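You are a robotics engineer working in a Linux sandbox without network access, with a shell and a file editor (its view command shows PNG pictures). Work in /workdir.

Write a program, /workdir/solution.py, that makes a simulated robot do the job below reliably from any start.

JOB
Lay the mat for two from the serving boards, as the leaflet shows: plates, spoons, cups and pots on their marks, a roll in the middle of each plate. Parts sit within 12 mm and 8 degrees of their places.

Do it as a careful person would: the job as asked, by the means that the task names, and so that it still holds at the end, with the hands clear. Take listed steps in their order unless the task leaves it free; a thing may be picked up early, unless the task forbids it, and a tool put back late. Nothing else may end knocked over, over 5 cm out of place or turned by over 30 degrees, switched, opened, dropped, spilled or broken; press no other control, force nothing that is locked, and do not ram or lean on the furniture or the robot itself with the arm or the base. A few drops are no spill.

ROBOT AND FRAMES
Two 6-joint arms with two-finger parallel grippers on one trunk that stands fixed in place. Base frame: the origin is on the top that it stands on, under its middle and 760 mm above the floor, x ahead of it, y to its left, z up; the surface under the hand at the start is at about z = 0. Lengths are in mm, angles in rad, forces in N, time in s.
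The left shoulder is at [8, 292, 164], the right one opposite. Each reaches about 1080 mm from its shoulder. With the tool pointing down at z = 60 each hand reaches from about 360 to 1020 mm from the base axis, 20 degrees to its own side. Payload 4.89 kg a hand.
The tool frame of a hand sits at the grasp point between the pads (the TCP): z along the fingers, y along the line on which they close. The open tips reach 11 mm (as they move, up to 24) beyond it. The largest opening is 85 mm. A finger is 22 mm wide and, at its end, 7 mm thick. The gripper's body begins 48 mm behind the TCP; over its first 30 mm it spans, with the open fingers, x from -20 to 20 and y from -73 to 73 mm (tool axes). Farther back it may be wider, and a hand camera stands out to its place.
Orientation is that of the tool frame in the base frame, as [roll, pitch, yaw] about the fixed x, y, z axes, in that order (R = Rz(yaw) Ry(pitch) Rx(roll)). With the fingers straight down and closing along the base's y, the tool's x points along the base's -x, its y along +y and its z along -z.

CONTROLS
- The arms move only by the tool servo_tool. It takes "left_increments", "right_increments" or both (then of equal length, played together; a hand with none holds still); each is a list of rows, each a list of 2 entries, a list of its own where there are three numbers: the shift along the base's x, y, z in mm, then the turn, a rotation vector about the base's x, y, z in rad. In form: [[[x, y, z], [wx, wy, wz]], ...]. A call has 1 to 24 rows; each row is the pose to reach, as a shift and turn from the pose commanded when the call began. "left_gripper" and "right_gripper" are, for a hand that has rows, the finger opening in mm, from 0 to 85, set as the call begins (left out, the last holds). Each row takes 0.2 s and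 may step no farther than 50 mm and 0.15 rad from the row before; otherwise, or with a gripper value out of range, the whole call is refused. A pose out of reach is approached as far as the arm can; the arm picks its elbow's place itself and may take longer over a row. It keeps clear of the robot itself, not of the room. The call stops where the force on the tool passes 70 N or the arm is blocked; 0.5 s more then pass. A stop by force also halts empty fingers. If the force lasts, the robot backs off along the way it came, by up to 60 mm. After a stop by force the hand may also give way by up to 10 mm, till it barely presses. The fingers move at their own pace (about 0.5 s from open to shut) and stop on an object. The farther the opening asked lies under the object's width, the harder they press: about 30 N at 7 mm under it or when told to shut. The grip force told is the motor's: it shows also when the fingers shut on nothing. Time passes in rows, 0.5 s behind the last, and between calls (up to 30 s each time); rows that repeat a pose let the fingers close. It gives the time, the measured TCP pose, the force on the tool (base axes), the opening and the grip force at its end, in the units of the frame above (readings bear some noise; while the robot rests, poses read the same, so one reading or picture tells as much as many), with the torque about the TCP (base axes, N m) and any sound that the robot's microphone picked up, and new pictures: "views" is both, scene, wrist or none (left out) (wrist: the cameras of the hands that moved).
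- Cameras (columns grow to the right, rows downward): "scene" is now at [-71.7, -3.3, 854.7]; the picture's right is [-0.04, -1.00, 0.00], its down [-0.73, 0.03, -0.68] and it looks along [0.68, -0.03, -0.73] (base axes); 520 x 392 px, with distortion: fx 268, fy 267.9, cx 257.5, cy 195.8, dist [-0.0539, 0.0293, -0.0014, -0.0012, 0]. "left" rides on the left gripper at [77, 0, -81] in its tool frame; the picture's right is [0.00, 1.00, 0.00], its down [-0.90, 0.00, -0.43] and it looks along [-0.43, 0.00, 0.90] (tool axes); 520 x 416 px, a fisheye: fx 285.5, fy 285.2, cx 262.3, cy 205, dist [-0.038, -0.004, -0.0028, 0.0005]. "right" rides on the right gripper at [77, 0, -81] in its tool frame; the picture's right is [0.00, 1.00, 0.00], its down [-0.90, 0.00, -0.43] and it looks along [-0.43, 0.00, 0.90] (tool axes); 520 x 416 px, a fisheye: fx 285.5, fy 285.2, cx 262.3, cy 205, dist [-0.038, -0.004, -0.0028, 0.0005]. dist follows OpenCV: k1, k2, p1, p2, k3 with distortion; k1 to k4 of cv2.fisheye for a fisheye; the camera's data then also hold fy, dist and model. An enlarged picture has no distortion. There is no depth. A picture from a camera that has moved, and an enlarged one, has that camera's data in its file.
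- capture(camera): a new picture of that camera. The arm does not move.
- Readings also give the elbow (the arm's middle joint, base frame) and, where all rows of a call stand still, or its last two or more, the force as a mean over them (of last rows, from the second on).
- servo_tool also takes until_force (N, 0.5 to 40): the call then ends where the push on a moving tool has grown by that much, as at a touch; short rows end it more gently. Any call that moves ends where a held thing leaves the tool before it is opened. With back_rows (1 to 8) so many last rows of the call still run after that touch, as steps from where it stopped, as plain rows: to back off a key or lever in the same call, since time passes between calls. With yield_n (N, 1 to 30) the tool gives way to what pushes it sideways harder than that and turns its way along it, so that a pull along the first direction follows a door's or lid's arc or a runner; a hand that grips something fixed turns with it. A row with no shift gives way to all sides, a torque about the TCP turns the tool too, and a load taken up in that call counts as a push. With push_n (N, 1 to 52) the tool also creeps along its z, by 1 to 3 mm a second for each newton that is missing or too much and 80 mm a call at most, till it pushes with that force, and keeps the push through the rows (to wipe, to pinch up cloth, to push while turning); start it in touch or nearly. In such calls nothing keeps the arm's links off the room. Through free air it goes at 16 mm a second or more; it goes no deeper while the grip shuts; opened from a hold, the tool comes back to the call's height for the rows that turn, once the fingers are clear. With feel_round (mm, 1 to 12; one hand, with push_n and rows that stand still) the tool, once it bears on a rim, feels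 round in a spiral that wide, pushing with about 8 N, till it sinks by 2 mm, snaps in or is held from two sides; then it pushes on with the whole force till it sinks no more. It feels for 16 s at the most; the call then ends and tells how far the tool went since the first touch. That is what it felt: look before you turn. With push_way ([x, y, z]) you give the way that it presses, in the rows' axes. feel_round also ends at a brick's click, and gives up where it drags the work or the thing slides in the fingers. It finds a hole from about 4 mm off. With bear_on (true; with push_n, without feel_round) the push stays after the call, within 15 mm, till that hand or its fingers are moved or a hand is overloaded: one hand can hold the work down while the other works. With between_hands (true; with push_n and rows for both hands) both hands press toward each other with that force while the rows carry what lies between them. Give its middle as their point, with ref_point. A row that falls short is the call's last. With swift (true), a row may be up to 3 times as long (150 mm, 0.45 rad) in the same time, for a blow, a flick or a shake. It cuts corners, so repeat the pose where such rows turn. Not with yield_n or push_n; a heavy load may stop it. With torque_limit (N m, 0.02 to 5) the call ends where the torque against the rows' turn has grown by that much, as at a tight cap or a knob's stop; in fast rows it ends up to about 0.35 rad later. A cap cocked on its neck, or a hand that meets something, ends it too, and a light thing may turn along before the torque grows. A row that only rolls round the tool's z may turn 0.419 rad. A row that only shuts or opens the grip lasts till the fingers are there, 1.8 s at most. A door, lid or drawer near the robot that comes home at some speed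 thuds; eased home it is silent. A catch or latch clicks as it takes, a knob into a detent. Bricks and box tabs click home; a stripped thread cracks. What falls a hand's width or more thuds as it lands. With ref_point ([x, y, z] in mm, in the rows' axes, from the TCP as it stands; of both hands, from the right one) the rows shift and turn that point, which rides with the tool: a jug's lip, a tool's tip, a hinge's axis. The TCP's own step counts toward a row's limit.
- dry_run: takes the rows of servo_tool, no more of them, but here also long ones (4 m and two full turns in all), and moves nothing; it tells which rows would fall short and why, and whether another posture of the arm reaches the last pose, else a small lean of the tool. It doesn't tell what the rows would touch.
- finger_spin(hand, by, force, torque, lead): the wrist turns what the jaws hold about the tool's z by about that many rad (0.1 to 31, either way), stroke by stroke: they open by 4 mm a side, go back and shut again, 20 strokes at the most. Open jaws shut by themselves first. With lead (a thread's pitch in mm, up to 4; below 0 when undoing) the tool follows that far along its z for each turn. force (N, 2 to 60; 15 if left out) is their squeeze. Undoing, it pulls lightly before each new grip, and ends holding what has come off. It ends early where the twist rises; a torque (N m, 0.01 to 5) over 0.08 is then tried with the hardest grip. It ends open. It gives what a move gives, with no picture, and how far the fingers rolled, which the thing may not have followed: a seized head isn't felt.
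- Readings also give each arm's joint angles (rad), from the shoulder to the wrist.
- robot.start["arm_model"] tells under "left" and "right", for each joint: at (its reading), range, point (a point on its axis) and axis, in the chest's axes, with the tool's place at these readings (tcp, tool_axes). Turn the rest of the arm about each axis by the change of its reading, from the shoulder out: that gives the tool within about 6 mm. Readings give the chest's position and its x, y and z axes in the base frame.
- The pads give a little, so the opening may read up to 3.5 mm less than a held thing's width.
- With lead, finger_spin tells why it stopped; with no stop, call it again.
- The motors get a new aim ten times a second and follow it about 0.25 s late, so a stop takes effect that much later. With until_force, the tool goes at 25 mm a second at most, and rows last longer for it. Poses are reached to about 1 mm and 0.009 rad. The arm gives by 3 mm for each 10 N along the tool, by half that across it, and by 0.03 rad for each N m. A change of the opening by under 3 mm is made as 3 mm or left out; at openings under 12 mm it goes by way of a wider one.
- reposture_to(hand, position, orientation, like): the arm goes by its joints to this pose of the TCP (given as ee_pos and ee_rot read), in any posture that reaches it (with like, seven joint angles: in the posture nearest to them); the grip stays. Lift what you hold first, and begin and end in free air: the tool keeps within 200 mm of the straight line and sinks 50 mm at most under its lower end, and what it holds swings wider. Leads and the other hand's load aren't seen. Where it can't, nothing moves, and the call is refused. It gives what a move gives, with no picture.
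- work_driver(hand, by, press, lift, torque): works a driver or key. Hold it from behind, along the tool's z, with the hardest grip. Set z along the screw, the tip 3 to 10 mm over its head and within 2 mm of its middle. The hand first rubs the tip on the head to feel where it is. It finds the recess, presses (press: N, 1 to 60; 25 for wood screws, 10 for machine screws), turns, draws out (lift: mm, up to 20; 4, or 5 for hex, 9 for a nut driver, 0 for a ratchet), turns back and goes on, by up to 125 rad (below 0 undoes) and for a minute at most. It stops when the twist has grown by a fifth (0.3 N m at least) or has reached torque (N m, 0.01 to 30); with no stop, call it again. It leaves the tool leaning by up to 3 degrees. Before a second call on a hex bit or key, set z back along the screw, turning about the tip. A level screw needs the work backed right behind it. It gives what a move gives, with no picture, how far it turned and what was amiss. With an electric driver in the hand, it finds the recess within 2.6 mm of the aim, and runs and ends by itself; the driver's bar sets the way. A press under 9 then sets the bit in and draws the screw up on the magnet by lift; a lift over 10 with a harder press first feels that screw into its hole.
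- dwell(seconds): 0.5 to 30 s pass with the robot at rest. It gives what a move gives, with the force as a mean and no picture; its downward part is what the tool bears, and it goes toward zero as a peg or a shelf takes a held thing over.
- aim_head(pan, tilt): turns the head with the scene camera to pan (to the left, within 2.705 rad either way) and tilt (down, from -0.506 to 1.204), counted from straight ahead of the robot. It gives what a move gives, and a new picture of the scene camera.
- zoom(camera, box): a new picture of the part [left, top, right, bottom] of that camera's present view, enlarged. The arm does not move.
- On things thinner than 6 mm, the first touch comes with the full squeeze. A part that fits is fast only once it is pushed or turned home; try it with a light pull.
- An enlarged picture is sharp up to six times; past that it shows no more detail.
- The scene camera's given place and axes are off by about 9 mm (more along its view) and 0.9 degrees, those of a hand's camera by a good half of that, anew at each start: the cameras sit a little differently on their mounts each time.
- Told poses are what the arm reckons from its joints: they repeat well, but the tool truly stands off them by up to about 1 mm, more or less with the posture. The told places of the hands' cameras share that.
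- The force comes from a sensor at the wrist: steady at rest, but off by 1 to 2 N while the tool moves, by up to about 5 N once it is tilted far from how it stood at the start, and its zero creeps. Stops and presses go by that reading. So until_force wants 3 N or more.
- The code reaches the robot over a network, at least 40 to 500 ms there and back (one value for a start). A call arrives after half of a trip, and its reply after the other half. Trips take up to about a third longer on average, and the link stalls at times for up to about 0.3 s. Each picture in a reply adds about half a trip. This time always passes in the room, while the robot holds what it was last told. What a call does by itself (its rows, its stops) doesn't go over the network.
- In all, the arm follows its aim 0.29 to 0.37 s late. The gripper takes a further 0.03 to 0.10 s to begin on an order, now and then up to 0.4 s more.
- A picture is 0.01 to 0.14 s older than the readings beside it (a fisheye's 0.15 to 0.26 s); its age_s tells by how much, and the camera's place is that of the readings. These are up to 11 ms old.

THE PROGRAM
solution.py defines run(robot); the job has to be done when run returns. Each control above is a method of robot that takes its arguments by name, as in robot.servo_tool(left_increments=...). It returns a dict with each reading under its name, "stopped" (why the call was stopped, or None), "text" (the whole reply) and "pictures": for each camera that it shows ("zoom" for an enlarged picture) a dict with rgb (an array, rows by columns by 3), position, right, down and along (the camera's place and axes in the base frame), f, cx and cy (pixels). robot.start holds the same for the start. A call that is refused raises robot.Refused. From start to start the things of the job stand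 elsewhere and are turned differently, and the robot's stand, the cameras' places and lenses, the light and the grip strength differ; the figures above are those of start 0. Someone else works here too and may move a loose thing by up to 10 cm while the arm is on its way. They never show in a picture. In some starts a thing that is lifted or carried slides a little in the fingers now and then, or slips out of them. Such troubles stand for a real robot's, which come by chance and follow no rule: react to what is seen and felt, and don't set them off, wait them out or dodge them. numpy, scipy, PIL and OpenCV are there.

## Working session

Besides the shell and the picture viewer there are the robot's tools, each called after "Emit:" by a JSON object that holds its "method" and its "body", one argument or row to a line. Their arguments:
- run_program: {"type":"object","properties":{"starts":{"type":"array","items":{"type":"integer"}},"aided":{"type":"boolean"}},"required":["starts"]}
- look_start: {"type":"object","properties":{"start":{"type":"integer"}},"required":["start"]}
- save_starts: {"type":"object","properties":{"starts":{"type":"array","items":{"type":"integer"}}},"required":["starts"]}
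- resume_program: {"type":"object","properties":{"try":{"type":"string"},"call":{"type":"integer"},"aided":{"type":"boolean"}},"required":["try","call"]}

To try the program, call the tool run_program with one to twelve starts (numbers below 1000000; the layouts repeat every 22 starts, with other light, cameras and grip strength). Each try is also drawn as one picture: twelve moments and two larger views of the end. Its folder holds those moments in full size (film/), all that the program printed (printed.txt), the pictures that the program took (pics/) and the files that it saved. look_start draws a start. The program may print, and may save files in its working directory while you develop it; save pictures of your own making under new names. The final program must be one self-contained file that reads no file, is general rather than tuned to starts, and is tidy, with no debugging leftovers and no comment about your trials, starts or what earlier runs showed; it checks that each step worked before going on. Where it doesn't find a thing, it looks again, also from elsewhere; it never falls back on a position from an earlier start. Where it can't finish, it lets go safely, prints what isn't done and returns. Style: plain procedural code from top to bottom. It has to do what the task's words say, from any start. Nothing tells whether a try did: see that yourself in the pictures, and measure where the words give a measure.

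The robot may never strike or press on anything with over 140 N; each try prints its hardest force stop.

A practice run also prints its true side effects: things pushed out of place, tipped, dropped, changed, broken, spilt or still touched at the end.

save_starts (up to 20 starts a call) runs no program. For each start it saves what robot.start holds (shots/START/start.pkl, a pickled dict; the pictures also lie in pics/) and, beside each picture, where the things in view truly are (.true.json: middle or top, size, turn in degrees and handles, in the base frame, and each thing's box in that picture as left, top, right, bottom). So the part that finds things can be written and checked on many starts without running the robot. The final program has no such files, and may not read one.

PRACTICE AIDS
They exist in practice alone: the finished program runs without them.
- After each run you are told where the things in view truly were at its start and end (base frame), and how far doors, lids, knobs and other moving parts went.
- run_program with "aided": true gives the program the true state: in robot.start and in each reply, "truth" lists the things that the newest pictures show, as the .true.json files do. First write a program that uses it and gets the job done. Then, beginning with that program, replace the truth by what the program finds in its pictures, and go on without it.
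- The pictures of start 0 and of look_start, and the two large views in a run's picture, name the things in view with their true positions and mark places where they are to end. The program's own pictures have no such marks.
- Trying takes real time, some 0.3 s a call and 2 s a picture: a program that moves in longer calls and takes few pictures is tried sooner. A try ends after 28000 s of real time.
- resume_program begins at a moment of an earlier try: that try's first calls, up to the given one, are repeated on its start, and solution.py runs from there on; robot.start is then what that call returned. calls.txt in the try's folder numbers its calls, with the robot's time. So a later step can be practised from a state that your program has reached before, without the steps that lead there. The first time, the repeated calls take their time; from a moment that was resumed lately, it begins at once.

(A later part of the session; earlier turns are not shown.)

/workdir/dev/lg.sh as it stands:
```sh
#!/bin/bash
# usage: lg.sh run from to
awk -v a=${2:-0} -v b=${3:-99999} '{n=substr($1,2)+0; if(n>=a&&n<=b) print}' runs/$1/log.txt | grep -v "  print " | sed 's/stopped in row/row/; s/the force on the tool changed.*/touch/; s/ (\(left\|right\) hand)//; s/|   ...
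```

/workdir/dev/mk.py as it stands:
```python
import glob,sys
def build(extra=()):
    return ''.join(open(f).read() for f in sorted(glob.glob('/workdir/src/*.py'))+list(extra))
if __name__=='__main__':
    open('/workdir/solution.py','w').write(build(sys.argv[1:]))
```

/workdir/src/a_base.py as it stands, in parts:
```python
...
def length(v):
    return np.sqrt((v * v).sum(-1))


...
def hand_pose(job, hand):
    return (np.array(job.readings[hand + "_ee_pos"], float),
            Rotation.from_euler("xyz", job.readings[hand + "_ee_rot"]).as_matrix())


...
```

Emit:
{"method": "run_program", "body": {
  "starts": [71,72,73,74,75,76,77,78,79,80,81,82]
}}

```text
start 71: the program ran to its end; ended at 719 s after 302 calls; force stops 0; side effects: none; picture: runs/033_start71/film.png
truly, at the start (base frame, mm): dinner plate middle [646.0, -544.0, 22.0], turned -87.0 degrees; table spoon middle [691.0, -337.0, 14.0], turned -41.0 degrees; steel cup middle [829.0, -376.0, 44.0], turned -138.0 degrees; bread roll middle [882.0, -514.0, 28.0], turned -70.0 degrees; salt pot middle [847.0, -606.0, 45.0], turned -81.0 degrees; dinner plate middle [669.0, 461.0, 22.0], turned 3.0 degrees; table spoon middle [720.0, 305.0, 16.0], turned 180.0 degrees; steel cup middle [894.0, 267.0, 43.0], turned 179.0 degrees; bread roll middle [894.0, 413.0, 28.0], turned 138.0 degrees; toothpick pot middle [862.0, 534.0, 45.0], turned -93.0 degrees; table laying leaflet middle [535.0, -40.0, 143.0], turned 90.0 degrees; left serving board middle [725.0, -510.0, 4.0], turned 90.0 degrees; pot holder middle [292.0, 287.0, 9.0]; bag of rolls middle [253.0, 80.0, 30.0]; red cloth middle [408.0, -651.0, 13.0], its own corners [[357.0, -520.0, 3.0], [330.0, -669.0,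 6.0], [351.0, -742.0, 23.0], [466.0, -549.0, 21.0]], 51% lying open; printed table mat middle [760.0, -40.0, 2.0], turned 90.0 degrees
truly, at the end (base frame, mm): dinner plate middle [786.0, -226.0, 18.0], turned 44.0 degrees; table spoon middle [798.0, -76.0, 12.0], turned 180.0 degrees; steel cup middle [652.0, -75.0, 40.0], turned -100.0 degrees; bread roll middle [786.0, -223.0, 27.0], turned 90.0 degrees; salt pot middle [641.0, -317.0, 41.0], turned -65.0 degrees; dinner plate middle [784.0, 81.0, 18.0], turned -101.0 degrees; table spoon middle [799.0, 224.0, 12.0], turned -180.0 degrees; steel cup middle [653.0, 227.0, 40.0], turned -179.0 degrees; bread roll middle [785.0, 80.0, 27.0], turned 91.0 degrees; toothpick pot middle [641.0, 1.0, 41.0], turned -113.0 degrees; left serving board middle [725.0, -510.0, 4.0], turned 90.0 degrees; right serving board middle [740.0, 430.0, 4.0], turned 90.0 degrees; red cloth middle [408.0, -651.0, 13.0], its own corners [[357.0, -520.0, 3.0], [330.0, -669.0, 6.0], [351.0, -742.0, 23.0], [466.0, -549.0, 21.0]], 51% lying open
the mat is laid

start 72: the program ran to its end; ended at 1089 s after 526 calls; force stops 0; side effects: place roll on the floor; picture: runs/033_start72/film.png
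truly, at the start (base frame, mm): dinner plate middle [675.0, -543.0, 22.0], turned 90.0 degrees; table spoon middle [705.0, -385.0, 16.0], turned 180.0 degrees; steel cup middle [877.0, -349.0, 43.0], turned -83.0 degrees; bread roll middle [855.0, -480.0, 28.0], turned 180.0 degrees; salt pot middle [892.0, -584.0, 45.0], turned 75.0 degrees; dinner plate middle [690.0, 463.0, 22.0], turned 90.0 degrees; table spoon middle [618.0, 274.0, 13.0], turned 14.0 degrees; steel cup middle [847.0, 273.0, 43.0], turned 77.0 degrees; bread roll middle [889.0, 369.0, 28.0], turned -139.0 degrees; toothpick pot middle [876.0, 555.0, 45.0], turned 65.0 degrees; lid middle [600.0, 655.0, 238.0], turned -90.0 degrees; left serving board middle [725.0, -510.0, 4.0], turned 90.0 degrees; lid middle [570.0, 785.0, 226.0], turned -90.0 degrees; orange flask middle [600.0, 655.0, 124.0], turned -90.0 degrees; red cloth middle [408.0, -651.0, 13.0], its own corners [[357.0, -520.0, 3.0], [331.0, -669.0, 6.0], [351.0, -742.0, 23.0], [466.0, -549.0, 21.0]], 51% lying open; fork middle [340.0, 598.0, 11.0], turned -172.0 degrees
truly, at the end (base frame, mm): dinner plate middle [784.0, -226.0, 18.0], turned 91.0 degrees; table spoon middle [798.0, -75.0, 12.0], turned -180.0 degrees; steel cup middle [652.0, -76.0, 40.0], turned -64.0 degrees; bread roll middle [784.0, -225.0, 27.0], turned 90.0 degrees; salt pot middle [641.0, -316.0, 41.0], turned 85.0 degrees; dinner plate middle [785.0, 81.0, 18.0], turned 134.0 degrees; table spoon middle [798.0, 225.0, 12.0], turned 180.0 degrees; steel cup middle [651.0, 226.0, 40.0], turned 73.0 degrees; bread roll middle [796.0, -775.0, -734.0], turned 13.0 degrees; toothpick pot middle [642.0, 0.0, 41.0], turned 47.0 degrees; left serving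 board middle [725.0, -510.0, 4.0], turned 90.0 degrees; right serving board middle [740.0, 430.0, 4.0], turned 90.0 degrees; red cloth middle [408.0, -651.0, 13.0], its own corners [[357.0, -520.0, 3.0], [331.0, -669.0, 6.0], [351.0, -742.0, 23.0], [466.0, -549.0, 21.0]], 51% lying open
the right hand was held up on its way (stopped in row 8 (right hand): the held thing left the tool; the commanded pose is now the measured one); looking again
the left hand was held up on its way (stopped in row 8 (left hand): the held thing left the tool; the commanded pose is now the measured one); looking again
the left roll is not to be seen; looking again
the left roll is not to be seen; looking again
the left roll is not to be seen; looking again
not done: roll (left)

start 73: the program ran to its end; ended at 779 s after 349 calls; force stops 0; side effects: none; picture: runs/033_start73/film.png
truly, at the start (base frame, mm): dinner plate middle [675.0, -543.0, 22.0], turned 90.0 degrees; table spoon middle [724.0, -324.0, 14.0], turned -68.0 degrees; steel cup middle [883.0, -368.0, 44.0], turned -157.0 degrees; bread roll middle [855.0, -480.0, 28.0], turned 180.0 degrees; salt pot middle [850.0, -546.0, 45.0], turned 175.0 degrees; dinner plate middle [690.0, 463.0, 22.0], turned 90.0 degrees; table spoon middle [720.0, 305.0, 16.0], turned 180.0 degrees; steel cup middle [906.0, 308.0, 44.0], turned -113.0 degrees; bread roll middle [919.0, 434.0, 27.0], turned 13.0 degrees; toothpick pot middle [860.0, 515.0, 45.0], turned 53.0 degrees; table laying leaflet middle [535.0, -40.0, 143.0], turned 90.0 degrees; left serving board middle [725.0, -510.0, 4.0], turned 90.0 degrees; red cloth middle [408.0, -651.0, 13.0], its own corners [[357.0, -520.0, 3.0], [330.0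, -669.0, 6.0], [351.0, -742.0, 23.0], [466.0, -549.0, 21.0]], 51% lying open; bag of rolls middle [253.0, 80.0, 30.0]; toothpick tube middle [263.0, -211.0, 11.0], turned -44.0 degrees; toothpick middle [264.0, -214.0, 5.0], turned -133.0 degrees
truly, at the end (base frame, mm): dinner plate middle [785.0, -224.0, 18.0], turned 106.0 degrees; table spoon middle [799.0, -76.0, 12.0], turned 180.0 degrees; steel cup middle [652.0, -76.0, 40.0], turned -133.0 degrees; bread roll middle [784.0, -225.0, 27.0], turned 90.0 degrees; salt pot middle [641.0, -317.0, 41.0], turned -174.0 degrees; dinner plate middle [783.0, 81.0, 18.0], turned -14.0 degrees; table spoon middle [798.0, 224.0, 12.0], turned -179.0 degrees; steel cup middle [652.0, 223.0, 40.0], turned -117.0 degrees; bread roll middle [783.0, 81.0, 27.0], turned 90.0 degrees; toothpick pot middle [642.0, -1.0, 41.0], turned 24.0 degrees; left serving board middle [725.0, -510.0, 4.0], turned 90.0 degrees; right serving board middle [740.0, 430.0, 4.0], turned 90.0 degrees; red cloth middle [408.0, -651.0, 13.0], its own corners [[357.0, -520.0, 3.0], [330.0, -669.0, 6.0], [351.0, -742.0, 23.0], [466.0, -549.0, 21.0]], 51% lying open
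the mat is laid

start 74: the program ran to its end; ended at 772 s after 340 calls; force stops 0; side effects: none; picture: runs/033_start74/film.png
truly, at the start (base frame, mm): dinner plate middle [675.0, -643.0, 22.0], turned 90.0 degrees; table spoon middle [705.0, -485.0, 16.0], turned 180.0 degrees; steel cup middle [853.0, -478.0, 44.0], turned -171.0 degrees; bread roll middle [850.0, -731.0, 28.0], turned 89.0 degrees; salt pot middle [887.0, -653.0, 45.0], turned -98.0 degrees; dinner plate middle [690.0, 363.0, 22.0], turned 90.0 degrees; table spoon middle [705.0, 196.0, 16.0], turned -5.0 degrees; steel cup middle [893.0, 201.0, 44.0], turned -180.0 degrees; bread roll middle [866.0, 347.0, 28.0], turned -16.0 degrees; toothpick pot middle [858.0, 472.0, 45.0], turned -11.0 degrees; table laying leaflet middle [535.0, -140.0, 143.0], turned 90.0 degrees; pot holder middle [292.0, 187.0, 9.0]; left serving board middle [725.0, -610.0, 4.0], turned 90.0 degrees; right serving board middle [740.0, 330.0, 4.0], turned 90.0 degrees; bag of rolls middle [253.0, -20.0, 30.0]; printed table mat middle [760.0, -140.0, 2.0], turned 90.0 degrees
truly, at the end (base frame, mm): dinner plate middle [789.0, -320.0, 18.0], turned 90.0 degrees; table spoon middle [799.0, -178.0, 12.0], turned -180.0 degrees; steel cup middle [651.0, -177.0, 40.0], turned -150.0 degrees; bread roll middle [787.0, -322.0, 27.0], turned 90.0 degrees; salt pot middle [642.0, -417.0, 41.0], turned -88.0 degrees; dinner plate middle [785.0, -21.0, 18.0], turned -15.0 degrees; table spoon middle [800.0, 123.0, 12.0], turned 180.0 degrees; steel cup middle [654.0, 124.0, 40.0], turned 169.0 degrees; bread roll middle [786.0, -22.0, 27.0], turned 91.0 degrees; toothpick pot middle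 [641.0, -103.0, 41.0], turned -55.0 degrees; orange flask middle [600.0, 555.0, 124.0], turned -90.0 degrees; left serving board middle [725.0, -610.0, 4.0], turned 90.0 degrees; right serving board middle [740.0, 330.0, 4.0], turned 90.0 degrees
the left hand was held up on its way (stopped in row 8 (left hand): the held thing left the tool; the commanded pose is now the measured one); looking again
the mat is laid

start 75: the program ran to its end; ended at 806 s after 333 calls; force stops 0; side effects: none; picture: runs/033_start75/film.png
truly, at the start (base frame, mm): dinner plate middle [650.0, -627.0, 22.0], turned -175.0 degrees; table spoon middle [704.0, -354.0, 14.0], turned -7.0 degrees; steel cup middle [884.0, -366.0, 44.0], turned 127.0 degrees; bread roll middle [866.0, -481.0, 28.0], turned 2.0 degrees; salt pot middle [886.0, -604.0, 45.0], turned 113.0 degrees; dinner plate middle [690.0, 463.0, 22.0], turned 90.0 degrees; table spoon middle [718.0, 276.0, 13.0], turned -17.0 degrees; steel cup middle [880.0, 293.0, 44.0], turned 178.0 degrees; bread roll middle [920.0, 400.0, 26.0], turned -86.0 degrees; toothpick pot middle [870.0, 480.0, 45.0], turned 90.0 degrees; lid middle [600.0, 655.0, 238.0], turned -90.0 degrees; left serving board middle [725.0, -510.0, 4.0], turned 90.0 degrees; lid middle [570.0, 785.0, 226.0], turned -90.0 degrees; orange flask middle [600.0, 655.0, 124.0], turned -90.0 degrees; fork middle [340.0, 598.0, 11.0], turned -172.0 degrees; drinking bottle middle [570.0, 785.0, 117.0], turned -90.0 degrees
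truly, at the end (base frame, mm): dinner plate middle [787.0, -225.0, 18.0], turned -144.0 degrees; table spoon middle [799.0, -77.0, 12.0], turned 180.0 degrees; steel cup middle [652.0, -76.0, 40.0], turned 157.0 degrees; bread roll middle [788.0, -224.0, 27.0], turned 90.0 degrees; salt pot middle [642.0, -317.0, 41.0], turned 133.0 degrees; dinner plate middle [786.0, 82.0, 18.0], turned -14.0 degrees; table spoon middle [800.0, 224.0, 12.0], turned 180.0 degrees; steel cup middle [654.0, 221.0, 40.0], turned 174.0 degrees; bread roll middle [791.0, 80.0, 27.0], turned 89.0 degrees; toothpick pot middle [643.0, -1.0, 41.0], turned 70.0 degrees; left serving board middle [725.0, -510.0, 4.0], turned 90.0 degrees; right serving board middle [740.0, 430.0, 4.0], turned 90.0 degrees; drinking bottle middle [570.0, 785.0, 117.0], turned -90.0 degrees
the mat is laid

start 76: the program ran to its end; ended at 842 s after 377 calls; force stops 0; side effects: none; picture: runs/033_start76/film.png
truly, at the start (base frame, mm): dinner plate middle [645.0, -608.0, 22.0], turned 88.0 degrees; table spoon middle [761.0, -380.0, 14.0], turned -82.0 degrees; steel cup middle [894.0, -366.0, 44.0], turned 80.0 degrees; bread roll middle [855.0, -480.0, 28.0], turned 180.0 degrees; salt pot middle [876.0, -600.0, 45.0], turned 116.0 degrees; dinner plate middle [620.0, 458.0, 22.0], turned 0.0 degrees; table spoon middle [720.0, 305.0, 16.0], turned 180.0 degrees; steel cup middle [582.0, 225.0, 25.0], turned 156.0 degrees; bread roll middle [806.0, 505.0, 28.0], turned -27.0 degrees; toothpick pot middle [787.0, 407.0, 45.0], turned -88.0 degrees; table laying leaflet middle [535.0, -40.0, 143.0], turned 90.0 degrees; printed table mat middle [760.0, -40.0, 2.0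], turned 90.0 degrees; left serving board middle [725.0, -510.0, 4.0], turned 90.0 degrees; toothpick tube middle [263.0, -211.0, 11.0], turned -44.0 degrees; right serving board middle [740.0, 430.0, 4.0], turned 90.0 degrees; lid middle [249.0, -226.0, 11.0], turned -44.0 degrees
truly, at the end (base frame, mm): dinner plate middle [784.0, -223.0, 18.0], turned 105.0 degrees; table spoon middle [799.0, -77.0, 12.0], turned 180.0 degrees; steel cup middle [651.0, -77.0, 40.0], turned 102.0 degrees; bread roll middle [785.0, -224.0, 27.0], turned 91.0 degrees; salt pot middle [642.0, -318.0, 41.0], turned 131.0 degrees; dinner plate middle [787.0, 81.0, 18.0], turned 30.0 degrees; table spoon middle [799.0, 223.0, 12.0], turned -180.0 degrees; steel cup middle [650.0, 223.0, 40.0], turned 42.0 degrees; bread roll middle [786.0, 79.0, 27.0], turned 91.0 degrees; toothpick pot middle [642.0, -1.0, 41.0], turned -119.0 degrees; orange flask middle [600.0, 655.0, 124.0], turned -90.0 degrees; left serving board middle [725.0, -510.0, 4.0], turned 90.0 degrees; right serving board middle [740.0, 430.0, 4.0], turned 90.0 degrees; drinking bottle middle [570.0, 785.0, 117.0], turned -90.0 degrees
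the left cup is out of reach; looking again
the mat is laid

start 77: the program ran to its end; ended at 907 s after 351 calls; force stops 0; side effects: none; picture: runs/033_start77/film.png
truly, at the start (base frame, mm): dinner plate middle [665.0, -663.0, 22.0], turned 170.0 degrees; table spoon middle [643.0, -482.0, 16.0], turned -1.0 degrees; steel cup middle [883.0, -481.0, 44.0], turned 2.0 degrees; bread roll middle [884.0, -596.0, 28.0], turned -159.0 degrees; salt pot middle [799.0, -489.0, 45.0], turned -106.0 degrees; dinner plate middle [690.0, 363.0, 22.0], turned 90.0 degrees; table spoon middle [702.0, 142.0, 14.0], turned 114.0 degrees; steel cup middle [872.0, 198.0, 44.0], turned 174.0 degrees; bread roll middle [903.0, 301.0, 28.0], turned -11.0 degrees; toothpick pot middle [801.0, 182.0, 45.0], turned 166.0 degrees; table laying leaflet middle [535.0, -140.0, 143.0], turned 90.0 degrees; toothpick tube middle [263.0, -311.0, 11.0], turned -44.0 degrees; lid middle [249.0, -326.0, 11.0], turned -44.0 degrees; bag of snacks middle [296.0, -196.0, 32.0]; printed table mat middle [760.0, -140.0, 2.0], turned 90.0 degrees; right serving board middle [740.0, 330.0, 4.0], turned 90.0 degrees
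truly, at the end (base frame, mm): dinner plate middle [785.0, -321.0, 18.0], turned 157.0 degrees; table spoon middle [796.0, -176.0, 12.0], turned 180.0 degrees; steel cup middle [652.0, -176.0, 40.0], turned 13.0 degrees; bread roll middle [785.0, -323.0, 27.0], turned 90.0 degrees; salt pot middle [642.0, -417.0, 41.0], turned -97.0 degrees; dinner plate middle [783.0, -23.0, 18.0], turned 147.0 degrees; table spoon middle [799.0, 123.0, 12.0], turned -180.0 degrees; steel cup middle [651.0, 123.0, 40.0], turned 158.0 degrees; bread roll middle [783.0, -22.0, 27.0], turned 91.0 degrees; toothpick pot middle [643.0, -99.0, 41.0], turned 150.0 degrees; orange flask middle [600.0, 555.0, 124.0], turned -90.0 degrees; left serving board middle [720.0, -614.0, 4.0], turned 89.0 degrees; right serving board middle [740.0, 330.0, 4.0], turned 90.0 degrees
the mat is laid

start 78: the program ran to its end; ended at 772 s after 347 calls; force stops 0; side effects: none; picture: runs/033_start78/film.png
truly, at the start (base frame, mm): dinner plate middle [675.0, -543.0, 22.0], turned 90.0 degrees; table spoon middle [705.0, -385.0, 16.0], turned 180.0 degrees; steel cup middle [874.0, -348.0, 43.0], turned 76.0 degrees; bread roll middle [855.0, -480.0, 28.0], turned 180.0 degrees; salt pot middle [847.0, -637.0, 45.0], turned 111.0 degrees; dinner plate middle [690.0, 463.0, 22.0], turned 90.0 degrees; table spoon middle [692.0, 246.0, 14.0], turned 109.0 degrees; steel cup middle [882.0, 302.0, 44.0], turned 95.0 degrees; bread roll middle [925.0, 448.0, 25.0], turned -78.0 degrees; toothpick pot middle [857.0, 545.0, 45.0], turned -130.0 degrees; table laying leaflet middle [535.0, -40.0, 143.0], turned 90.0 degrees; left serving board middle [725.0, -510.0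, 4.0], turned 90.0 degrees; printed table mat middle [760.0, -40.0, 2.0], turned 90.0 degrees; bag of rolls middle [253.0, 80.0, 30.0]; bag of snacks middle [296.0, -96.0, 32.0]; toothpick tube middle [263.0, -211.0, 11.0], turned -44.0 degrees
truly, at the end (base frame, mm): dinner plate middle [785.0, -226.0, 18.0], turned 91.0 degrees; table spoon middle [798.0, -77.0, 12.0], turned 180.0 degrees; steel cup middle [651.0, -76.0, 40.0], turned 112.0 degrees; bread roll middle [785.0, -225.0, 27.0], turned 92.0 degrees; salt pot middle [642.0, -317.0, 41.0], turned 133.0 degrees; dinner plate middle [787.0, 82.0, 18.0], turned 136.0 degrees; table spoon middle [799.0, 224.0, 12.0], turned 180.0 degrees; steel cup middle [654.0, 222.0, 40.0], turned 87.0 degrees; bread roll middle [789.0, 79.0, 27.0], turned 89.0 degrees; toothpick pot middle [641.0, -1.0, 41.0], turned -162.0 degrees; orange flask middle [600.0, 655.0, 124.0], turned -90.0 degrees; left serving board middle [725.0, -510.0, 4.0], turned 90.0 degrees; right serving board middle [740.0, 430.0, 4.0], turned 90.0 degrees; drinking bottle middle [570.0, 785.0, 117.0], turned -90.0 degrees; red cloth middle [408.0, -651.0, 13.0], its own corners [[357.0, -520.0, 3.0], [331.0, -669.0, 6.0], [351.0, -742.0, 23.0], [466.0, -549.0, 21.0]], 51% lying open
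the mat is laid

start 79: the program ran to its end; ended at 714 s after 299 calls; force stops 0; side effects: none; picture: runs/033_start79/film.png
truly, at the start (base frame, mm): dinner plate middle [675.0, -543.0, 22.0], turned 90.0 degrees; table spoon middle [644.0, -335.0, 13.0], turned -41.0 degrees; steel cup middle [877.0, -366.0, 44.0], turned 23.0 degrees; bread roll middle [855.0, -480.0, 28.0], turned 180.0 degrees; salt pot middle [773.0, -374.0, 45.0], turned -20.0 degrees; dinner plate middle [690.0, 463.0, 22.0], turned 90.0 degrees; table spoon middle [676.0, 276.0, 13.0], turned -162.0 degrees; steel cup middle [899.0, 282.0, 44.0], turned 145.0 degrees; bread roll middle [869.0, 422.0, 28.0], turned -177.0 degrees; toothpick pot middle [891.0, 558.0, 45.0], turned -169.0 degrees; table laying leaflet middle [535.0, -40.0, 143.0], turned 90.0 degrees; left serving board middle [725.0, -510.0, 4.0], turned 90.0 degrees; right serving board middle [740.0, 430.0, 4.0], turned 90.0 degrees; printed table mat middle [760.0, -40.0, 2.0], turned 90.0 degrees; pot holder middle [292.0, 287.0, 9.0]; red cloth middle [408.0, -651.0, 13.0], its own corners [[357.0, -520.0, 3.0], [330.0, -669.0, 6.0], [351.0, -742.0, 23.0], [466.0, -549.0, 21.0]], 51% lying open
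truly, at the end (base frame, mm): dinner plate middle [784.0, -225.0, 18.0], turned 105.0 degrees; table spoon middle [798.0, -76.0, 12.0], turned 179.0 degrees; steel cup middle [651.0, -77.0, 40.0], turned 42.0 degrees; bread roll middle [784.0, -225.0, 27.0], turned 91.0 degrees; salt pot middle [641.0, -317.0, 41.0], turned -12.0 degrees; dinner plate middle [788.0, 82.0, 18.0], turned 122.0 degrees; table spoon middle [799.0, 223.0, 12.0], turned 180.0 degrees; steel cup middle [650.0, 226.0, 40.0], turned 144.0 degrees; bread roll middle [786.0, 78.0, 27.0], turned 89.0 degrees; toothpick pot middle [641.0, -1.0, 41.0], turned -166.0 degrees; left serving board middle [725.0, -510.0, 4.0], turned 90.0 degrees; right serving board middle [740.0, 430.0, 4.0], turned 90.0 degrees; red cloth middle [408.0, -651.0, 13.0], its own corners [[357.0, -520.0, 3.0], [330.0, -669.0, 6.0], [351.0, -742.0, 23.0], [466.0, -549.0, 21.0]], 51% lying open
the mat is laid

start 80: the program ran to its end; ended at 732 s after 323 calls; force stops 0; side effects: none; picture: runs/033_start80/film.png
truly, at the start (base frame, mm): dinner plate middle [675.0, -543.0, 22.0], turned 90.0 degrees; table spoon middle [705.0, -385.0, 16.0], turned 180.0 degrees; steel cup middle [842.0, -343.0, 42.0], turned 0.0 degrees; bread roll middle [908.0, -477.0, 26.0], turned 145.0 degrees; salt pot middle [859.0, -643.0, 45.0], turned -48.0 degrees; dinner plate middle [618.0, 484.0, 22.0], turned -3.0 degrees; table spoon middle [689.0, 316.0, 16.0], turned 179.0 degrees; steel cup middle [862.0, 315.0, 44.0], turned -3.0 degrees; bread roll middle [862.0, 486.0, 28.0], turned -168.0 degrees; toothpick pot middle [856.0, 560.0, 45.0], turned 60.0 degrees; table laying leaflet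 middle [535.0, -40.0, 143.0], turned 90.0 degrees; left serving board middle [725.0, -510.0, 4.0], turned 90.0 degrees; printed table mat middle [760.0, -40.0, 2.0], turned 90.0 degrees; bag of rolls middle [253.0, 80.0, 30.0]; pot holder middle [292.0, 287.0, 9.0]; bag of snacks middle [296.0, -96.0, 32.0]
truly, at the end (base frame, mm): dinner plate middle [784.0, -227.0, 18.0], turned 91.0 degrees; table spoon middle [799.0, -77.0, 12.0], turned 179.0 degrees; steel cup middle [652.0, -77.0, 40.0], turned 31.0 degrees; bread roll middle [785.0, -224.0, 27.0], turned 93.0 degrees; salt pot middle [643.0, -318.0, 41.0], turned -26.0 degrees; dinner plate middle [788.0, 75.0, 18.0], turned 57.0 degrees; table spoon middle [798.0, 222.0, 12.0], turned 180.0 degrees; steel cup middle [653.0, 223.0, 40.0], turned -9.0 degrees; bread roll middle [788.0, 76.0, 27.0], turned 90.0 degrees; toothpick pot middle [643.0, -1.0, 41.0], turned 65.0 degrees; orange flask middle [600.0, 655.0, 124.0], turned -90.0 degrees; right serving board middle [712.0, 441.0, 4.0], turned 89.0 degrees; left serving board middle [725.0, -510.0, 4.0], turned 90.0 degrees
the mat is laid

start 81: the program ran to its end; ended at 1194 s after 523 calls; force stops 0; side effects: none; picture: runs/033_start81/film.png
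truly, at the start (base frame, mm): dinner plate middle [675.0, -593.0, 22.0], turned 90.0 degrees; table spoon middle [705.0, -435.0, 16.0], turned 180.0 degrees; steel cup middle [876.0, -403.0, 43.0], turned 118.0 degrees; bread roll middle [879.0, -585.0, 28.0], turned 132.0 degrees; salt pot middle [886.0, -673.0, 45.0], turned 11.0 degrees; dinner plate middle [666.0, 407.0, 22.0], turned -179.0 degrees; table spoon middle [673.0, 210.0, 13.0], turned 34.0 degrees; steel cup middle [836.0, 267.0, 44.0], turned -151.0 degrees; bread roll middle [870.0, 350.0, 28.0], turned 180.0 degrees; toothpick pot middle [880.0, 451.0, 45.0], turned 36.0 degrees; table laying leaflet middle [535.0, -90.0, 143.0], turned 90.0 degrees; left serving board middle [725.0, -560.0, 4.0], turned 90.0 degrees; printed table mat middle [760.0, -90.0, 2.0], turned 90.0 degrees; red cloth middle [408.0, -701.0, 13.0], its own corners [[357.0, -570.0, 3.0], [330.0, -719.0, 6.0], [351.0, -792.0, 23.0], [466.0, -599.0, 21.0]], 51% lying open; right serving board middle [740.0, 380.0, 4.0], turned 90.0 degrees
truly, at the end (base frame, mm): dinner plate middle [787.0, -276.0, 18.0], turned 106.0 degrees; table spoon middle [798.0, -127.0, 12.0], turned 180.0 degrees; steel cup middle [652.0, -127.0, 40.0], turned 156.0 degrees; bread roll middle [786.0, -275.0, 27.0], turned 90.0 degrees; salt pot middle [642.0, -367.0, 41.0], turned 23.0 degrees; dinner plate middle [784.0, 29.0, 18.0], turned -120.0 degrees; table spoon middle [798.0, 174.0, 12.0], turned -180.0 degrees; steel cup middle [652.0, 173.0, 40.0], turned -161.0 degrees; bread roll middle [784.0, 27.0, 27.0], turned 90.0 degrees; toothpick pot middle [640.0, -52.0, 41.0], turned -5.0 degrees; orange flask middle [600.0, 605.0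, 124.0], turned -90.0 degrees; left serving board middle [725.0, -560.0, 4.0], turned 90.0 degrees; right serving board middle [740.0, 380.0, 4.0], turned 90.0 degrees; red cloth middle [408.0, -701.0, 13.0], its own corners [[357.0, -570.0, 3.0], [330.0, -719.0, 6.0], [351.0, -792.0, 23.0], [466.0, -599.0, 21.0]], 51% lying open
the right hand was held up on its way (stopped in row 7 (right hand): the held thing left the tool; the commanded pose is now the measured one); looking again
the right hand was held up on its way (stopped in row 7 (right hand): the held thing left the tool; the commanded pose is now the measured one); looking again
the left hand was held up on its way (stopped in row 6 (left hand): the held thing left the tool; the commanded pose is now the measured one); looking again
the left hand was held up on its way (stopped in row 7 (left hand): the held thing left the tool; the commanded pose is now the measured one); looking again
the mat is laid

start 82: the program ran to its end; ended at 744 s after 327 calls; force stops 0; side effects: none; picture: runs/033_start82/film.png
truly, at the start (base frame, mm): dinner plate middle [658.0, -592.0, 22.0], turned 170.0 degrees; table spoon middle [753.0, -367.0, 13.0], turned 37.0 degrees; steel cup middle [884.0, -409.0, 44.0], turned -171.0 degrees; bread roll middle [912.0, -495.0, 25.0], turned -3.0 degrees; salt pot middle [828.0, -545.0, 45.0], turned -110.0 degrees; dinner plate middle [690.0, 463.0, 22.0], turned 90.0 degrees; table spoon middle [720.0, 305.0, 16.0], turned 180.0 degrees; steel cup middle [883.0, 287.0, 44.0], turned -13.0 degrees; bread roll middle [870.0, 400.0, 28.0], turned 180.0 degrees; toothpick pot middle [902.0, 478.0, 45.0], turned -161.0 degrees; lid middle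 [600.0, 655.0, 238.0], turned -90.0 degrees; left serving board middle [725.0, -510.0, 4.0], turned 90.0 degrees; lid middle [570.0, 785.0, 226.0], turned -90.0 degrees; orange flask middle [600.0, 655.0, 124.0], turned -90.0 degrees; red cloth middle [408.0, -651.0, 13.0], its own corners [[357.0, -520.0, 3.0], [330.0, -669.0, 6.0], [351.0, -742.0, 23.0], [466.0, -549.0, 21.0]], 51% lying open; fork middle [340.0, 598.0, 11.0], turned -172.0 degrees
truly, at the end (base frame, mm): dinner plate middle [787.0, -223.0, 18.0], turned -175.0 degrees; table spoon middle [798.0, -77.0, 12.0], turned 180.0 degrees; steel cup middle [653.0, -76.0, 40.0], turned -138.0 degrees; bread roll middle [787.0, -223.0, 27.0], turned 91.0 degrees; salt pot middle [642.0, -317.0, 41.0], turned -104.0 degrees; dinner plate middle [788.0, 77.0, 18.0], turned 136.0 degrees; table spoon middle [798.0, 224.0, 12.0], turned 180.0 degrees; steel cup middle [652.0, 224.0, 40.0], turned -18.0 degrees; bread roll middle [787.0, 77.0, 27.0], turned 89.0 degrees; toothpick pot middle [642.0, 0.0, 41.0], turned -163.0 degrees; left serving board middle [725.0, -510.0, 4.0], turned 90.0 degrees; right serving board middle [740.0, 430.0, 4.0], turned 90.0 degrees
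the mat is laid
```

```bash
cd /workdir; for s in 72 74 81; do echo == $s; dev/lg.sh 033_start$s 0 9999 200 | grep -E "TROUBLE|left the" -B5 -A0 | grep -E "MOVE|TROUBLE|holds|left the|ff [0-9][0-9]|w 4[6-9]|w 5[01]" | cut -c1-175; done
```

```text
== 72
[268]  servo r 4 uf None pos [ 853.6 -478.7   36. ] F [-0.1 -0.6  2.2] w 50.4 ff 1.5 
[269]  servo r 8 uf None pos [ 853.4 -479.6  105.3] F [ 0.1  0.1 -0.5] w 49.1 ff 0.0 | row 8: the held thing left the tool; the comma []
[275]  holds False 49.1 0.0 [-0.1  0.4 -0.4] [-6.  0. -2.]
[281]  holds False 49.1 0.0 [-0.1  0.2 -0.2] [-2. -1. -2.]
[283] TROUBLE the right hand was held up on its way (row 8: the held thing left the tool; the commanded pose is now the measured one)
[317]  servo r 4 uf None pos [ 851.7 -478.7   35.2] F [-0.1 -0.2  2.5] w 50.4 ff 1.6 
[318]  servo r 9 uf None pos [ 852.4 -478.8   96.1] F [ 0.   0.1 -0.4] w 49.7 ff 1.7 | row 7: the held thing left the tool; the comma []
[343]  servo l 4 uf None pos [888.3 370.6  35.8] F [0.1 1.5 1.5] w 50.0 ff 1.9 
[344]  servo l 8 uf None pos [888.1 369.3 104.2] F [-0.2  0.9 -1.2] w 48.8 ff 0.0 | row 8: the held thing left the tool; the comman []
[350]  holds False 48.8 0.1 [-0.4  0.7 -1.2] [-10.  -6.  -2.]
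[356]  holds False 48.8 0.1 [ 0.   0.9 -0.8] [-13.   0.  -2.]
[358] TROUBLE the left hand was held up on its way (row 8: the held thing left the tool; the commanded pose is now the measured one)
== 74
[113] MOVE ('left', 'spoon') cost 63 [704.3 195.1  14.5] -> [799.3 123.   12.5] tool [704.3 195.1  35.2] [  0.   0. -10.] [799.3 123.   33.1] [  0.   0. -10.] lift 45
[118]  servo l 4 uf None pos [704.6 195.2  35.5] F [0.2 0.2 1.1] w 8.4 ff 42.8 
[120]  servo l 17 uf None pos [714.9 187.3  80. ] F [-0.4 -0.1  0.4] w 0.0 ff 30.5 | row 8: the held thing left the tool; the comman []
[120]  holds False 0.0 30.5 [-0.4 -0.1  0.4] [ 0. -3.  3.]
[120]  holds False 0.0 30.5 [-0.4 -0.1  0.4] [ 0. -3.  3.]
[122] TROUBLE the left hand was held up on its way (row 8: the held thing left the tool; the commanded pose is now the measured one)
== 81
[265]  servo r 4 uf None pos [ 877.8 -584.4   35.8] F [ 0.6 -0.1  1.7] w 50.0 ff 2.0 
[266]  servo r 8 uf None pos [ 878.4 -584.2  100.6] F [ 0.6 -0.4 -0.5] w 49.3 ff 0.0 | row 7: the held thing left the tool; the comma []
[272]  holds False 49.3 0.1 [ 0.7 -0.4 -0.7] [ 4. 10.  0.]
[278]  holds False 49.3 0.1 [ 1.  -0.3 -0.9] [ 4. 14.  0.]
[280] TROUBLE the right hand was held up on its way (row 7: the held thing left the tool; the commanded pose is now the measured one)
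[315]  servo r 4 uf None pos [ 877.  -585.4   35.3] F [ 0.6 -0.3  1.8] w 50.0 ff 2.1 
[316]  servo r 8 uf None pos [ 876.9 -585.1  103.7] F [ 0.6 -0.3 -0.9] w 49.0 ff 0.2 | row 7: the held thing left the tool; the comma []
[322]  holds False 49.0 0.0 [ 0.4 -0.3 -0.9] [2. 6. 0.]
[328]  holds False 49.0 0.0 [ 0.6 -0.2 -0.8] [2. 9. 0.]
[330] TROUBLE the right hand was held up on its way (row 7: the held thing left the tool; the commanded pose is now the measured one)
[358] MOVE ('right', 'roll') cost 44 [ 876.6 -585.3   27.6] -> [ 785.1 -273.7   26.5] tool [ 876.6 -585.3   34.6] [  0.   0. -10.] [ 785.1 -273.7   33.5] [  0.   0. -10.] lift
[365]  servo r 4 uf None pos [ 876.9 -585.  34.6] F [ 1.1 -0.4  0. ] w 50.0 ff 0.7 | row 4: the held thing left the tool; the comma []
[391]  servo l 4 uf None pos [870.  349.7  35.4] F [-0.4 -0.1  0.9] w 50.0 ff 1.2 
[392]  servo l 8 uf None pos [870.  349.8  93.5] F [-0.5 -0.1 -0.2] w 49.3 ff 0.1 | row 6: the held thing left the tool; the comman []
[398]  holds False 49.3 0.3 [ 0.1 -0.2 -0.8] [ 6. -2. -3.]
[404]  holds False 49.3 0.1 [-0.2  0.  -0.5] [ 4. -6. -3.]
[406] TROUBLE the left hand was held up on its way (row 6: the held thing left the tool; the commanded pose is now the measured one)
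[440]  servo l 4 uf None pos [870.5 349.2  35. ] F [-0.2 -0.5  1. ] w 50.0 ff 1.4 
[441]  servo l 8 uf None pos [870.4 350.   98.4] F [-0.2 -0.2 -0.3] w 49.0 ff 0.0 | row 7: the held thing left the tool; the comman []
[447]  holds False 49.0 0.1 [-0.2  0.  -0.2] [ 4. -6. -3.]
[453]  holds False 49.0 0.1 [-0.2 -0.1 -0.4] [ 4. -5. -3.]
[455] TROUBLE the left hand was held up on its way (row 7: the held thing left the tool; the commanded pose is now the measured one)
[483] MOVE ('left', 'roll') cost 45 [869.9 349.7  27. ] -> [784.7  28.1  26.5] tool [869.9 349.7  34. ] [  0.   0. -10.] [784.7  28.1  33.5] [  0.   0. -10.] lift 70
[489]  servo l 4 uf None pos [869.9 349.8  33.9] F [-0.3 -0.5 -0.4] w 49.7 ff 1.2 | row 4: the held thing left the tool; the comman []
```

View /workdir/runs/033_start72/film.png

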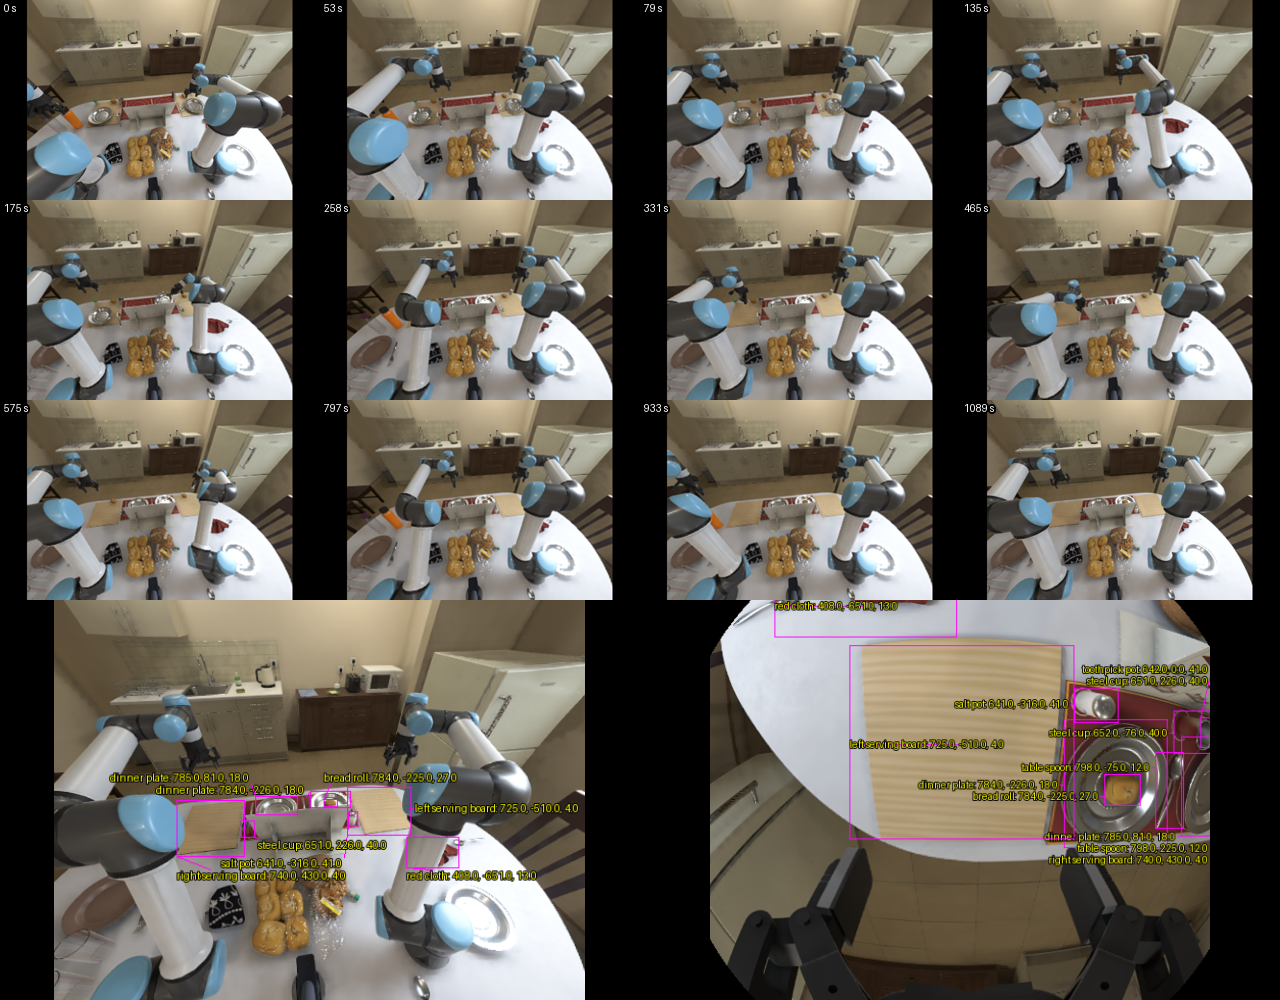

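```bash
cd /workdir; cat dev/slides.py; python dev/slides.py 033; for s in 71 73 74 75 76 77 78 79 80 82; do echo -n "$s: "; awk '/MOVE.*roll/{f=1} /locate/{f=0} f&&/servo/' runs/033_start$s/log.txt | sed -E 's/.*servo (.) ([0-9]+) uf ([^ ]+) pos \[[^]]* ([0-9.]+) *\] F \[[^]]* ([-0-9.]+) *\] w ([0-9.]+) ff ([0-9.-]+) \| (.{0,1}).*/\1\2 z\4 F\5 w\6 f\7 \8/' | awk '{w=substr($4,2)+0; if(w<55) printf "%s; ",$0}'; echo; done
```

```text
import re,sys,glob
import numpy as np
num=lambda s:[float(x) for x in s.split()]
for r in sorted(sum([glob.glob('/workdir/runs/%s*'%a) for a in sys.argv[1:]],[])):
    out=[]
    for blk in open(r+'/log.txt').read().split(' MOVE ')[1:]:
        L=blk.splitlines(); key=re.match(r"\('(.)\w+', '(\w+)",L[0]).groups()
        vec=re.findall(r"\[([-\d. ]+)\]",L[0]); z=num(vec[4])[2]
        cr=[l for l in L if re.search(r'uf (3.5|20|14) ',l)]
        zz=num(re.search(r"pos \[([-\d. ]+)\]",cr[-1]).group(1))[2] if len(cr)>2 else np.nan
        left=any('left the tool' in l for l in L)
        out.append('%s%s%+.0f%s'%(key[0],key[1][:3],zz-z,'!' if left else ''))
    print(r.split('/')[-1],' '.join(out))
033_start71 rpla+3 lpla+4 rspo-1 lspo-2 rcup-1 lcup+1 ltoo-0 rsal+0 rrol-0! lrol-0
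033_start72 rcup+3 rpla+1 lpla+3 rspo-2 lspo-1 rcup+0 lcup+1 ltoo-2 rsal+0 rrol+nan! rrol+0! lrol+nan!
033_start73 rspo-2 rpla+3 lpla+3 rspo-2 lspo-1 rcup-1 lcup+0 ltoo-0 rsal+1 rrol+2 lrol+0 lrol+1
033_start74 rpla+5 lpla+4 rspo-3 lspo+nan! lspo-2 rcup-1 lcup-0 ltoo-0 rsal+22 rrol-0 lrol+1
033_start75 rspo-1 rpla+4 lpla+3 rspo-2 lspo-3 rcup-1 lcup-0 ltoo+0 rsal-0 rrol+2 lrol+1!
033_start76 rspo-0 rpla+1 lpla+3 rspo-1 lspo-2 rcup-0 lcup-1 lcup+4 ltoo+0 rsal+1 rrol+1! lrol+0!
033_start77 rpla+2 lspo-1 lpla+4 rspo-2 ltoo+1 lspo-2 rcup-0 lcup-1 ltoo+0 rsal+0 rrol-0! lrol+0!
033_start78 rcup+4 rpla+3 lspo-1 lpla+4 rspo-3 lspo-1 rcup-0 lcup+0 ltoo-1 rsal-0 rrol+0 lrol+2
033_start79 rpla+2 lpla+1 rspo-2 lspo-2 rcup-1 lcup+0 ltoo-2 rsal-0 rrol+1 lrol-0
033_start80 rcup+4 rpla+1 lpla+2 rspo-3 lspo-2 rcup-1 lcup-0 ltoo-0 rsal+1 rrol-0 lrol+1
033_start81 rcup+4 rpla+3 lpla+1 rspo-2 lspo-3 rcup-4 lcup-1 ltoo-0 rsal+2 rrol+nan! rrol+nan! rrol+0! lrol+nan! lrol+nan! lrol-1!
033_start82 rspo-2 rpla+2 lpla+1 rspo-2 lspo-1 rcup-1 lcup-1 ltoo-1 rsal+1 rrol-1! lrol+0
71: r4 z34.7 F1.3 w50.0 f1.4 s; r4 z34.7 F1. w50.0 f1.0  ; r13 z33.1 F1.5 w50.0 f1.0  ; l4 z35. F2.2 w50.0 f1.6  ; l12 z33.2 F1.6 w50.0 f1.4  ; 
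73: r4 z37.6 F2.4 w48.4 f2.7  ; r13 z35.4 F-0.5 w48.0 f1.8 s; l4 z33.3 F2.6 w48.0 f3.5  ; l12 z33.6 F2. w47.5 f2.2  ; l4 z35.2 F3.4 w48.4 f3.3  ; l8 z34.7 F0.5 w48.0 f2.7 s; 
74: r4 z35.1 F2.8 w48.4 f2.8  ; r12 z33.2 F0.2 w48.4 f2.0  ; l4 z36. F2.5 w49.6 f2.4  ; l13 z34.2 F2. w49.6 f2.0  ; 
75: r4 z38.3 F2.4 w48.4 f2.7  ; r13 z35.9 F0.6 w48.0 f2.7 s; l4 z33.6 F0.6 w48.8 f1.0  ; l12 z36.6 F-0.1 w48.8 f1.2 s; l2 z34.5 F1.8 w48.8 f2.3  ; 
76: r4 z36.2 F-1. w49.5 f1.2 s; r4 z36.2 F-0.5 w49.5 f1.2  ; r13 z34.2 F2.2 w49.5 f1.5  ; l4 z35.6 F0.7 w50.0 f0.6 s; l4 z35.4 F0.5 w50.0 f1.4  ; l13 z33.5 F0. w50.0 f1.6  ; 
77: r4 z35.2 F1.2 w49.6 f1.7 s; r4 z35.2 F1.3 w49.6 f1.4  ; r13 z33.2 F1.9 w49.6 f1.8  ; l4 z35.4 F-0.4 w49.6 f1.2  ; l13 z34.1 F1.1 w50.0 f1.8 s; l1 z33.8 F0.8 w49.6 f1.8  ; 
78: r4 z35.7 F2.7 w48.4 f2.0  ; r13 z33.5 F3.1 w48.4 f2.5  ; l4 z31.4 F0.4 w49.7 f0.9  ; l12 z35.2 F-0.5 w49.7 f1.1 s; 
79: r4 z36.1 F1.8 w50.5 f1.4  ; r13 z34.2 F0.8 w50.5 f1.6  ; l4 z35.1 F0.8 w50.5 f2.0  ; l13 z33.1 F0.1 w50.5 f1.1  ; 
80: r4 z31.9 F0.6 w50.0 f1.5  ; r12 z33.4 F1.1 w50.4 f1.6  ; l4 z35.4 F1.9 w50.4 f1.6  ; l12 z34.1 F0.1 w50.0 f1.3  ; 
82: r4 z32.2 F2.1 w50.0 f1.4  ; r12 z32.8 F1.4 w50.0 f1.7 s; r1 z32.8 F1.2 w50.0 f1.1  ; l4 z35.8 F1.1 w50.4 f1.2  ; l12 z33.9 F0.3 w50.4 f1.1 s; 
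```

```bash
cd /workdir; cat > dev/x_sq.py <<'EOF'
HAND,SEQ=eval(open('/workdir/dev/x_arg.txt').read())
def run(robot):
    job=SimpleNamespace(robot=robot,readings=dict(robot.start)); hand=HAND
    def show(t): print(t,'z %.1f'%job.readings[hand+'_ee_pos'][2],'w',job.readings[hand+'_width'],'ff',job.readings[hand+'_finger_force'],'Fz',job.readings[hand+'_force'][2],'!' if job.readings.get('stopped') else '')
    for s in SEQ:
        if isinstance(s,tuple):
            job.readings.update(robot.servo_tool(**{hand+'_increments':[[[v*min((i+1)/4,1) for v in s[:3]],[0,0,(s[3] if len(s)>3 else 0)*min((i+1)/4,1)]] for i in range(5)]})); show(s)
        elif s=='d':
            print('  dwell',[robot.dwell(seconds=0.5)[hand+'_finger_force'] for k in range(5)])
        elif s=='t':
            r=robot.capture(camera=hand); p=hand_pose(job,hand)[0]
            t=min([t for t in r['truth'] if t['name']=='bread roll'],key=lambda t:length(np.array(t['centre'])-p)); print('  roll',t['centre'],t['yaw'],t['tilt'],t.get('size'))
        else:
            job.readings.update(robot.servo_tool(**{hand+'_increments':[[[0,0,0],[0,0,0]]]*4,hand+'_gripper':s})); show(s)
EOF
echo "'right',['t','d',(0,0,3),'t',(0,0,3),'t','d','t',(0,0,5),'t','d','t',(0,0,5),'t',(0,0,-16),'t',46,'d',(0,0,10),'t','d','t',(0,0,30),'t',(0,0,-40),62,(0,0,60)]" > dev/x_arg.txt; python dev/mk.py dev/x_sq.py
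```

```text
(no output)
```

Emit:
{"method": "resume_program", "body": {
  "try": "033_start81",
  "call": 265,
  "aided": true
}}

```text
start 81: the program ran to its end; ended at 738 s after 47 calls; force stops 0; side effects: none; picture: runs/034_start81/film.png
truly, at the start (base frame, mm): dinner plate middle [675.0, -593.0, 22.0], turned 90.0 degrees; table spoon middle [705.0, -435.0, 16.0], turned 180.0 degrees; steel cup middle [876.0, -403.0, 43.0], turned 118.0 degrees; bread roll middle [879.0, -585.0, 28.0], turned 132.0 degrees; salt pot middle [886.0, -673.0, 45.0], turned 11.0 degrees; dinner plate middle [666.0, 407.0, 22.0], turned -179.0 degrees; table spoon middle [673.0, 210.0, 13.0], turned 34.0 degrees; steel cup middle [836.0, 267.0, 44.0], turned -151.0 degrees; bread roll middle [870.0, 350.0, 28.0], turned 180.0 degrees; toothpick pot middle [880.0, 451.0, 45.0], turned 36.0 degrees; table laying leaflet middle [535.0, -90.0, 143.0], turned 90.0 degrees; left serving board middle [725.0, -560.0, 4.0], turned 90.0 degrees; printed table mat middle [760.0, -90.0, 2.0], turned 90.0 degrees; red cloth middle [408.0, -701.0, 13.0], its own corners [[357.0, -570.0, 3.0], [330.0, -719.0, 6.0], [351.0, -792.0, 23.0], [466.0, -599.0, 21.0]], 51% lying open; right serving board middle [740.0, 380.0, 4.0], turned 90.0 degrees
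truly, at the end (base frame, mm): dinner plate middle [787.0, -276.0, 18.0], turned 106.0 degrees; table spoon middle [798.0, -127.0, 12.0], turned 180.0 degrees; steel cup middle [652.0, -127.0, 40.0], turned 156.0 degrees; bread roll middle [878.0, -586.0, 28.0], turned 131.0 degrees; salt pot middle [642.0, -367.0, 41.0], turned 23.0 degrees; dinner plate middle [784.0, 29.0, 18.0], turned -120.0 degrees; table spoon middle [798.0, 174.0, 12.0], turned -180.0 degrees; steel cup middle [652.0, 173.0, 40.0], turned -161.0 degrees; bread roll middle [870.0, 350.0, 28.0], turned 180.0 degrees; toothpick pot middle [640.0, -52.0, 41.0], turned -5.0 degrees; left serving board middle [725.0, -560.0, 4.0], turned 90.0 degrees; orange flask middle [600.0, 605.0, 124.0], turned -90.0 degrees; right serving board middle [740.0, 380.0, 4.0], turned 90.0 degrees; drinking bottle middle [570.0, 735.0, 117.0], turned -90.0 degrees
  roll [878.0, -586.0, 28.0] 132.0 0 [71.0, 54.0, 41.0]
  dwell [1.9, 1.6, 1.2, 1.4, 1.7]
(0, 0, 3) z 39.0 w 50.8 ff 4.3 Fz 0.4 !
  roll [878.0, -586.0, 28.0] 132.0 0 [71.0, 54.0, 41.0]
(0, 0, 3) z 42.3 w 50.0 ff 2.2 Fz 0.1 
  roll [878.0, -586.0, 28.0] 132.0 0 [71.0, 54.0, 41.0]
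  dwell [1.7, 1.7, 1.2, 1.6, 1.6]
  roll [878.0, -586.0, 28.0] 132.0 0 [71.0, 54.0, 41.0]
(0, 0, 5) z 46.5 w 49.3 ff 1.8 Fz -0.6 
  roll [878.0, -585.0, 30.0] 132.0 0 [71.0, 54.0, 41.0]
  dwell [0.8, 1.6, 1.4, 1.8, 1.7]
  roll [878.0, -585.0, 30.0] 132.0 0 [71.0, 54.0, 41.0]
(0, 0, 5) z 52.0 w 49.3 ff 1.7 Fz -0.9 
  roll [878.0, -585.0, 35.0] 132.0 0 [71.0, 54.0, 41.0]
(0, 0, -16) z 36.3 w 49.3 ff 1.8 Fz 1.6 
  roll [878.0, -585.0, 28.0] 131.0 0 [71.0, 54.0, 41.0]
46 z 36.5 w 47.5 ff 3.2 Fz 2.7 
  dwell [3.5, 3.4, 2.8, 2.7, 3.2]
(0, 0, 10) z 45.7 w 47.2 ff 2.5 Fz -1.1 
  roll [878.0, -585.0, 37.0] 131.0 0 [71.0, 54.0, 41.0]
  dwell [2.8, 2.7, 3.0, 2.9, 2.8]
  roll [878.0, -585.0, 37.0] 131.0 0 [71.0, 54.0, 41.0]
(0, 0, 30) z 76.0 w 47.2 ff 2.3 Fz -0.9 
  roll [878.0, -585.0, 68.0] 131.0 0 [71.0, 54.0, 41.0]
(0, 0, -40) z 36.4 w 47.5 ff 2.9 Fz 0.6 
62 z 35.6 w 61.9 ff 0.0 Fz -0.3 
(0, 0, 60) z 96.0 w 61.9 ff 0.0 Fz -0.9
```

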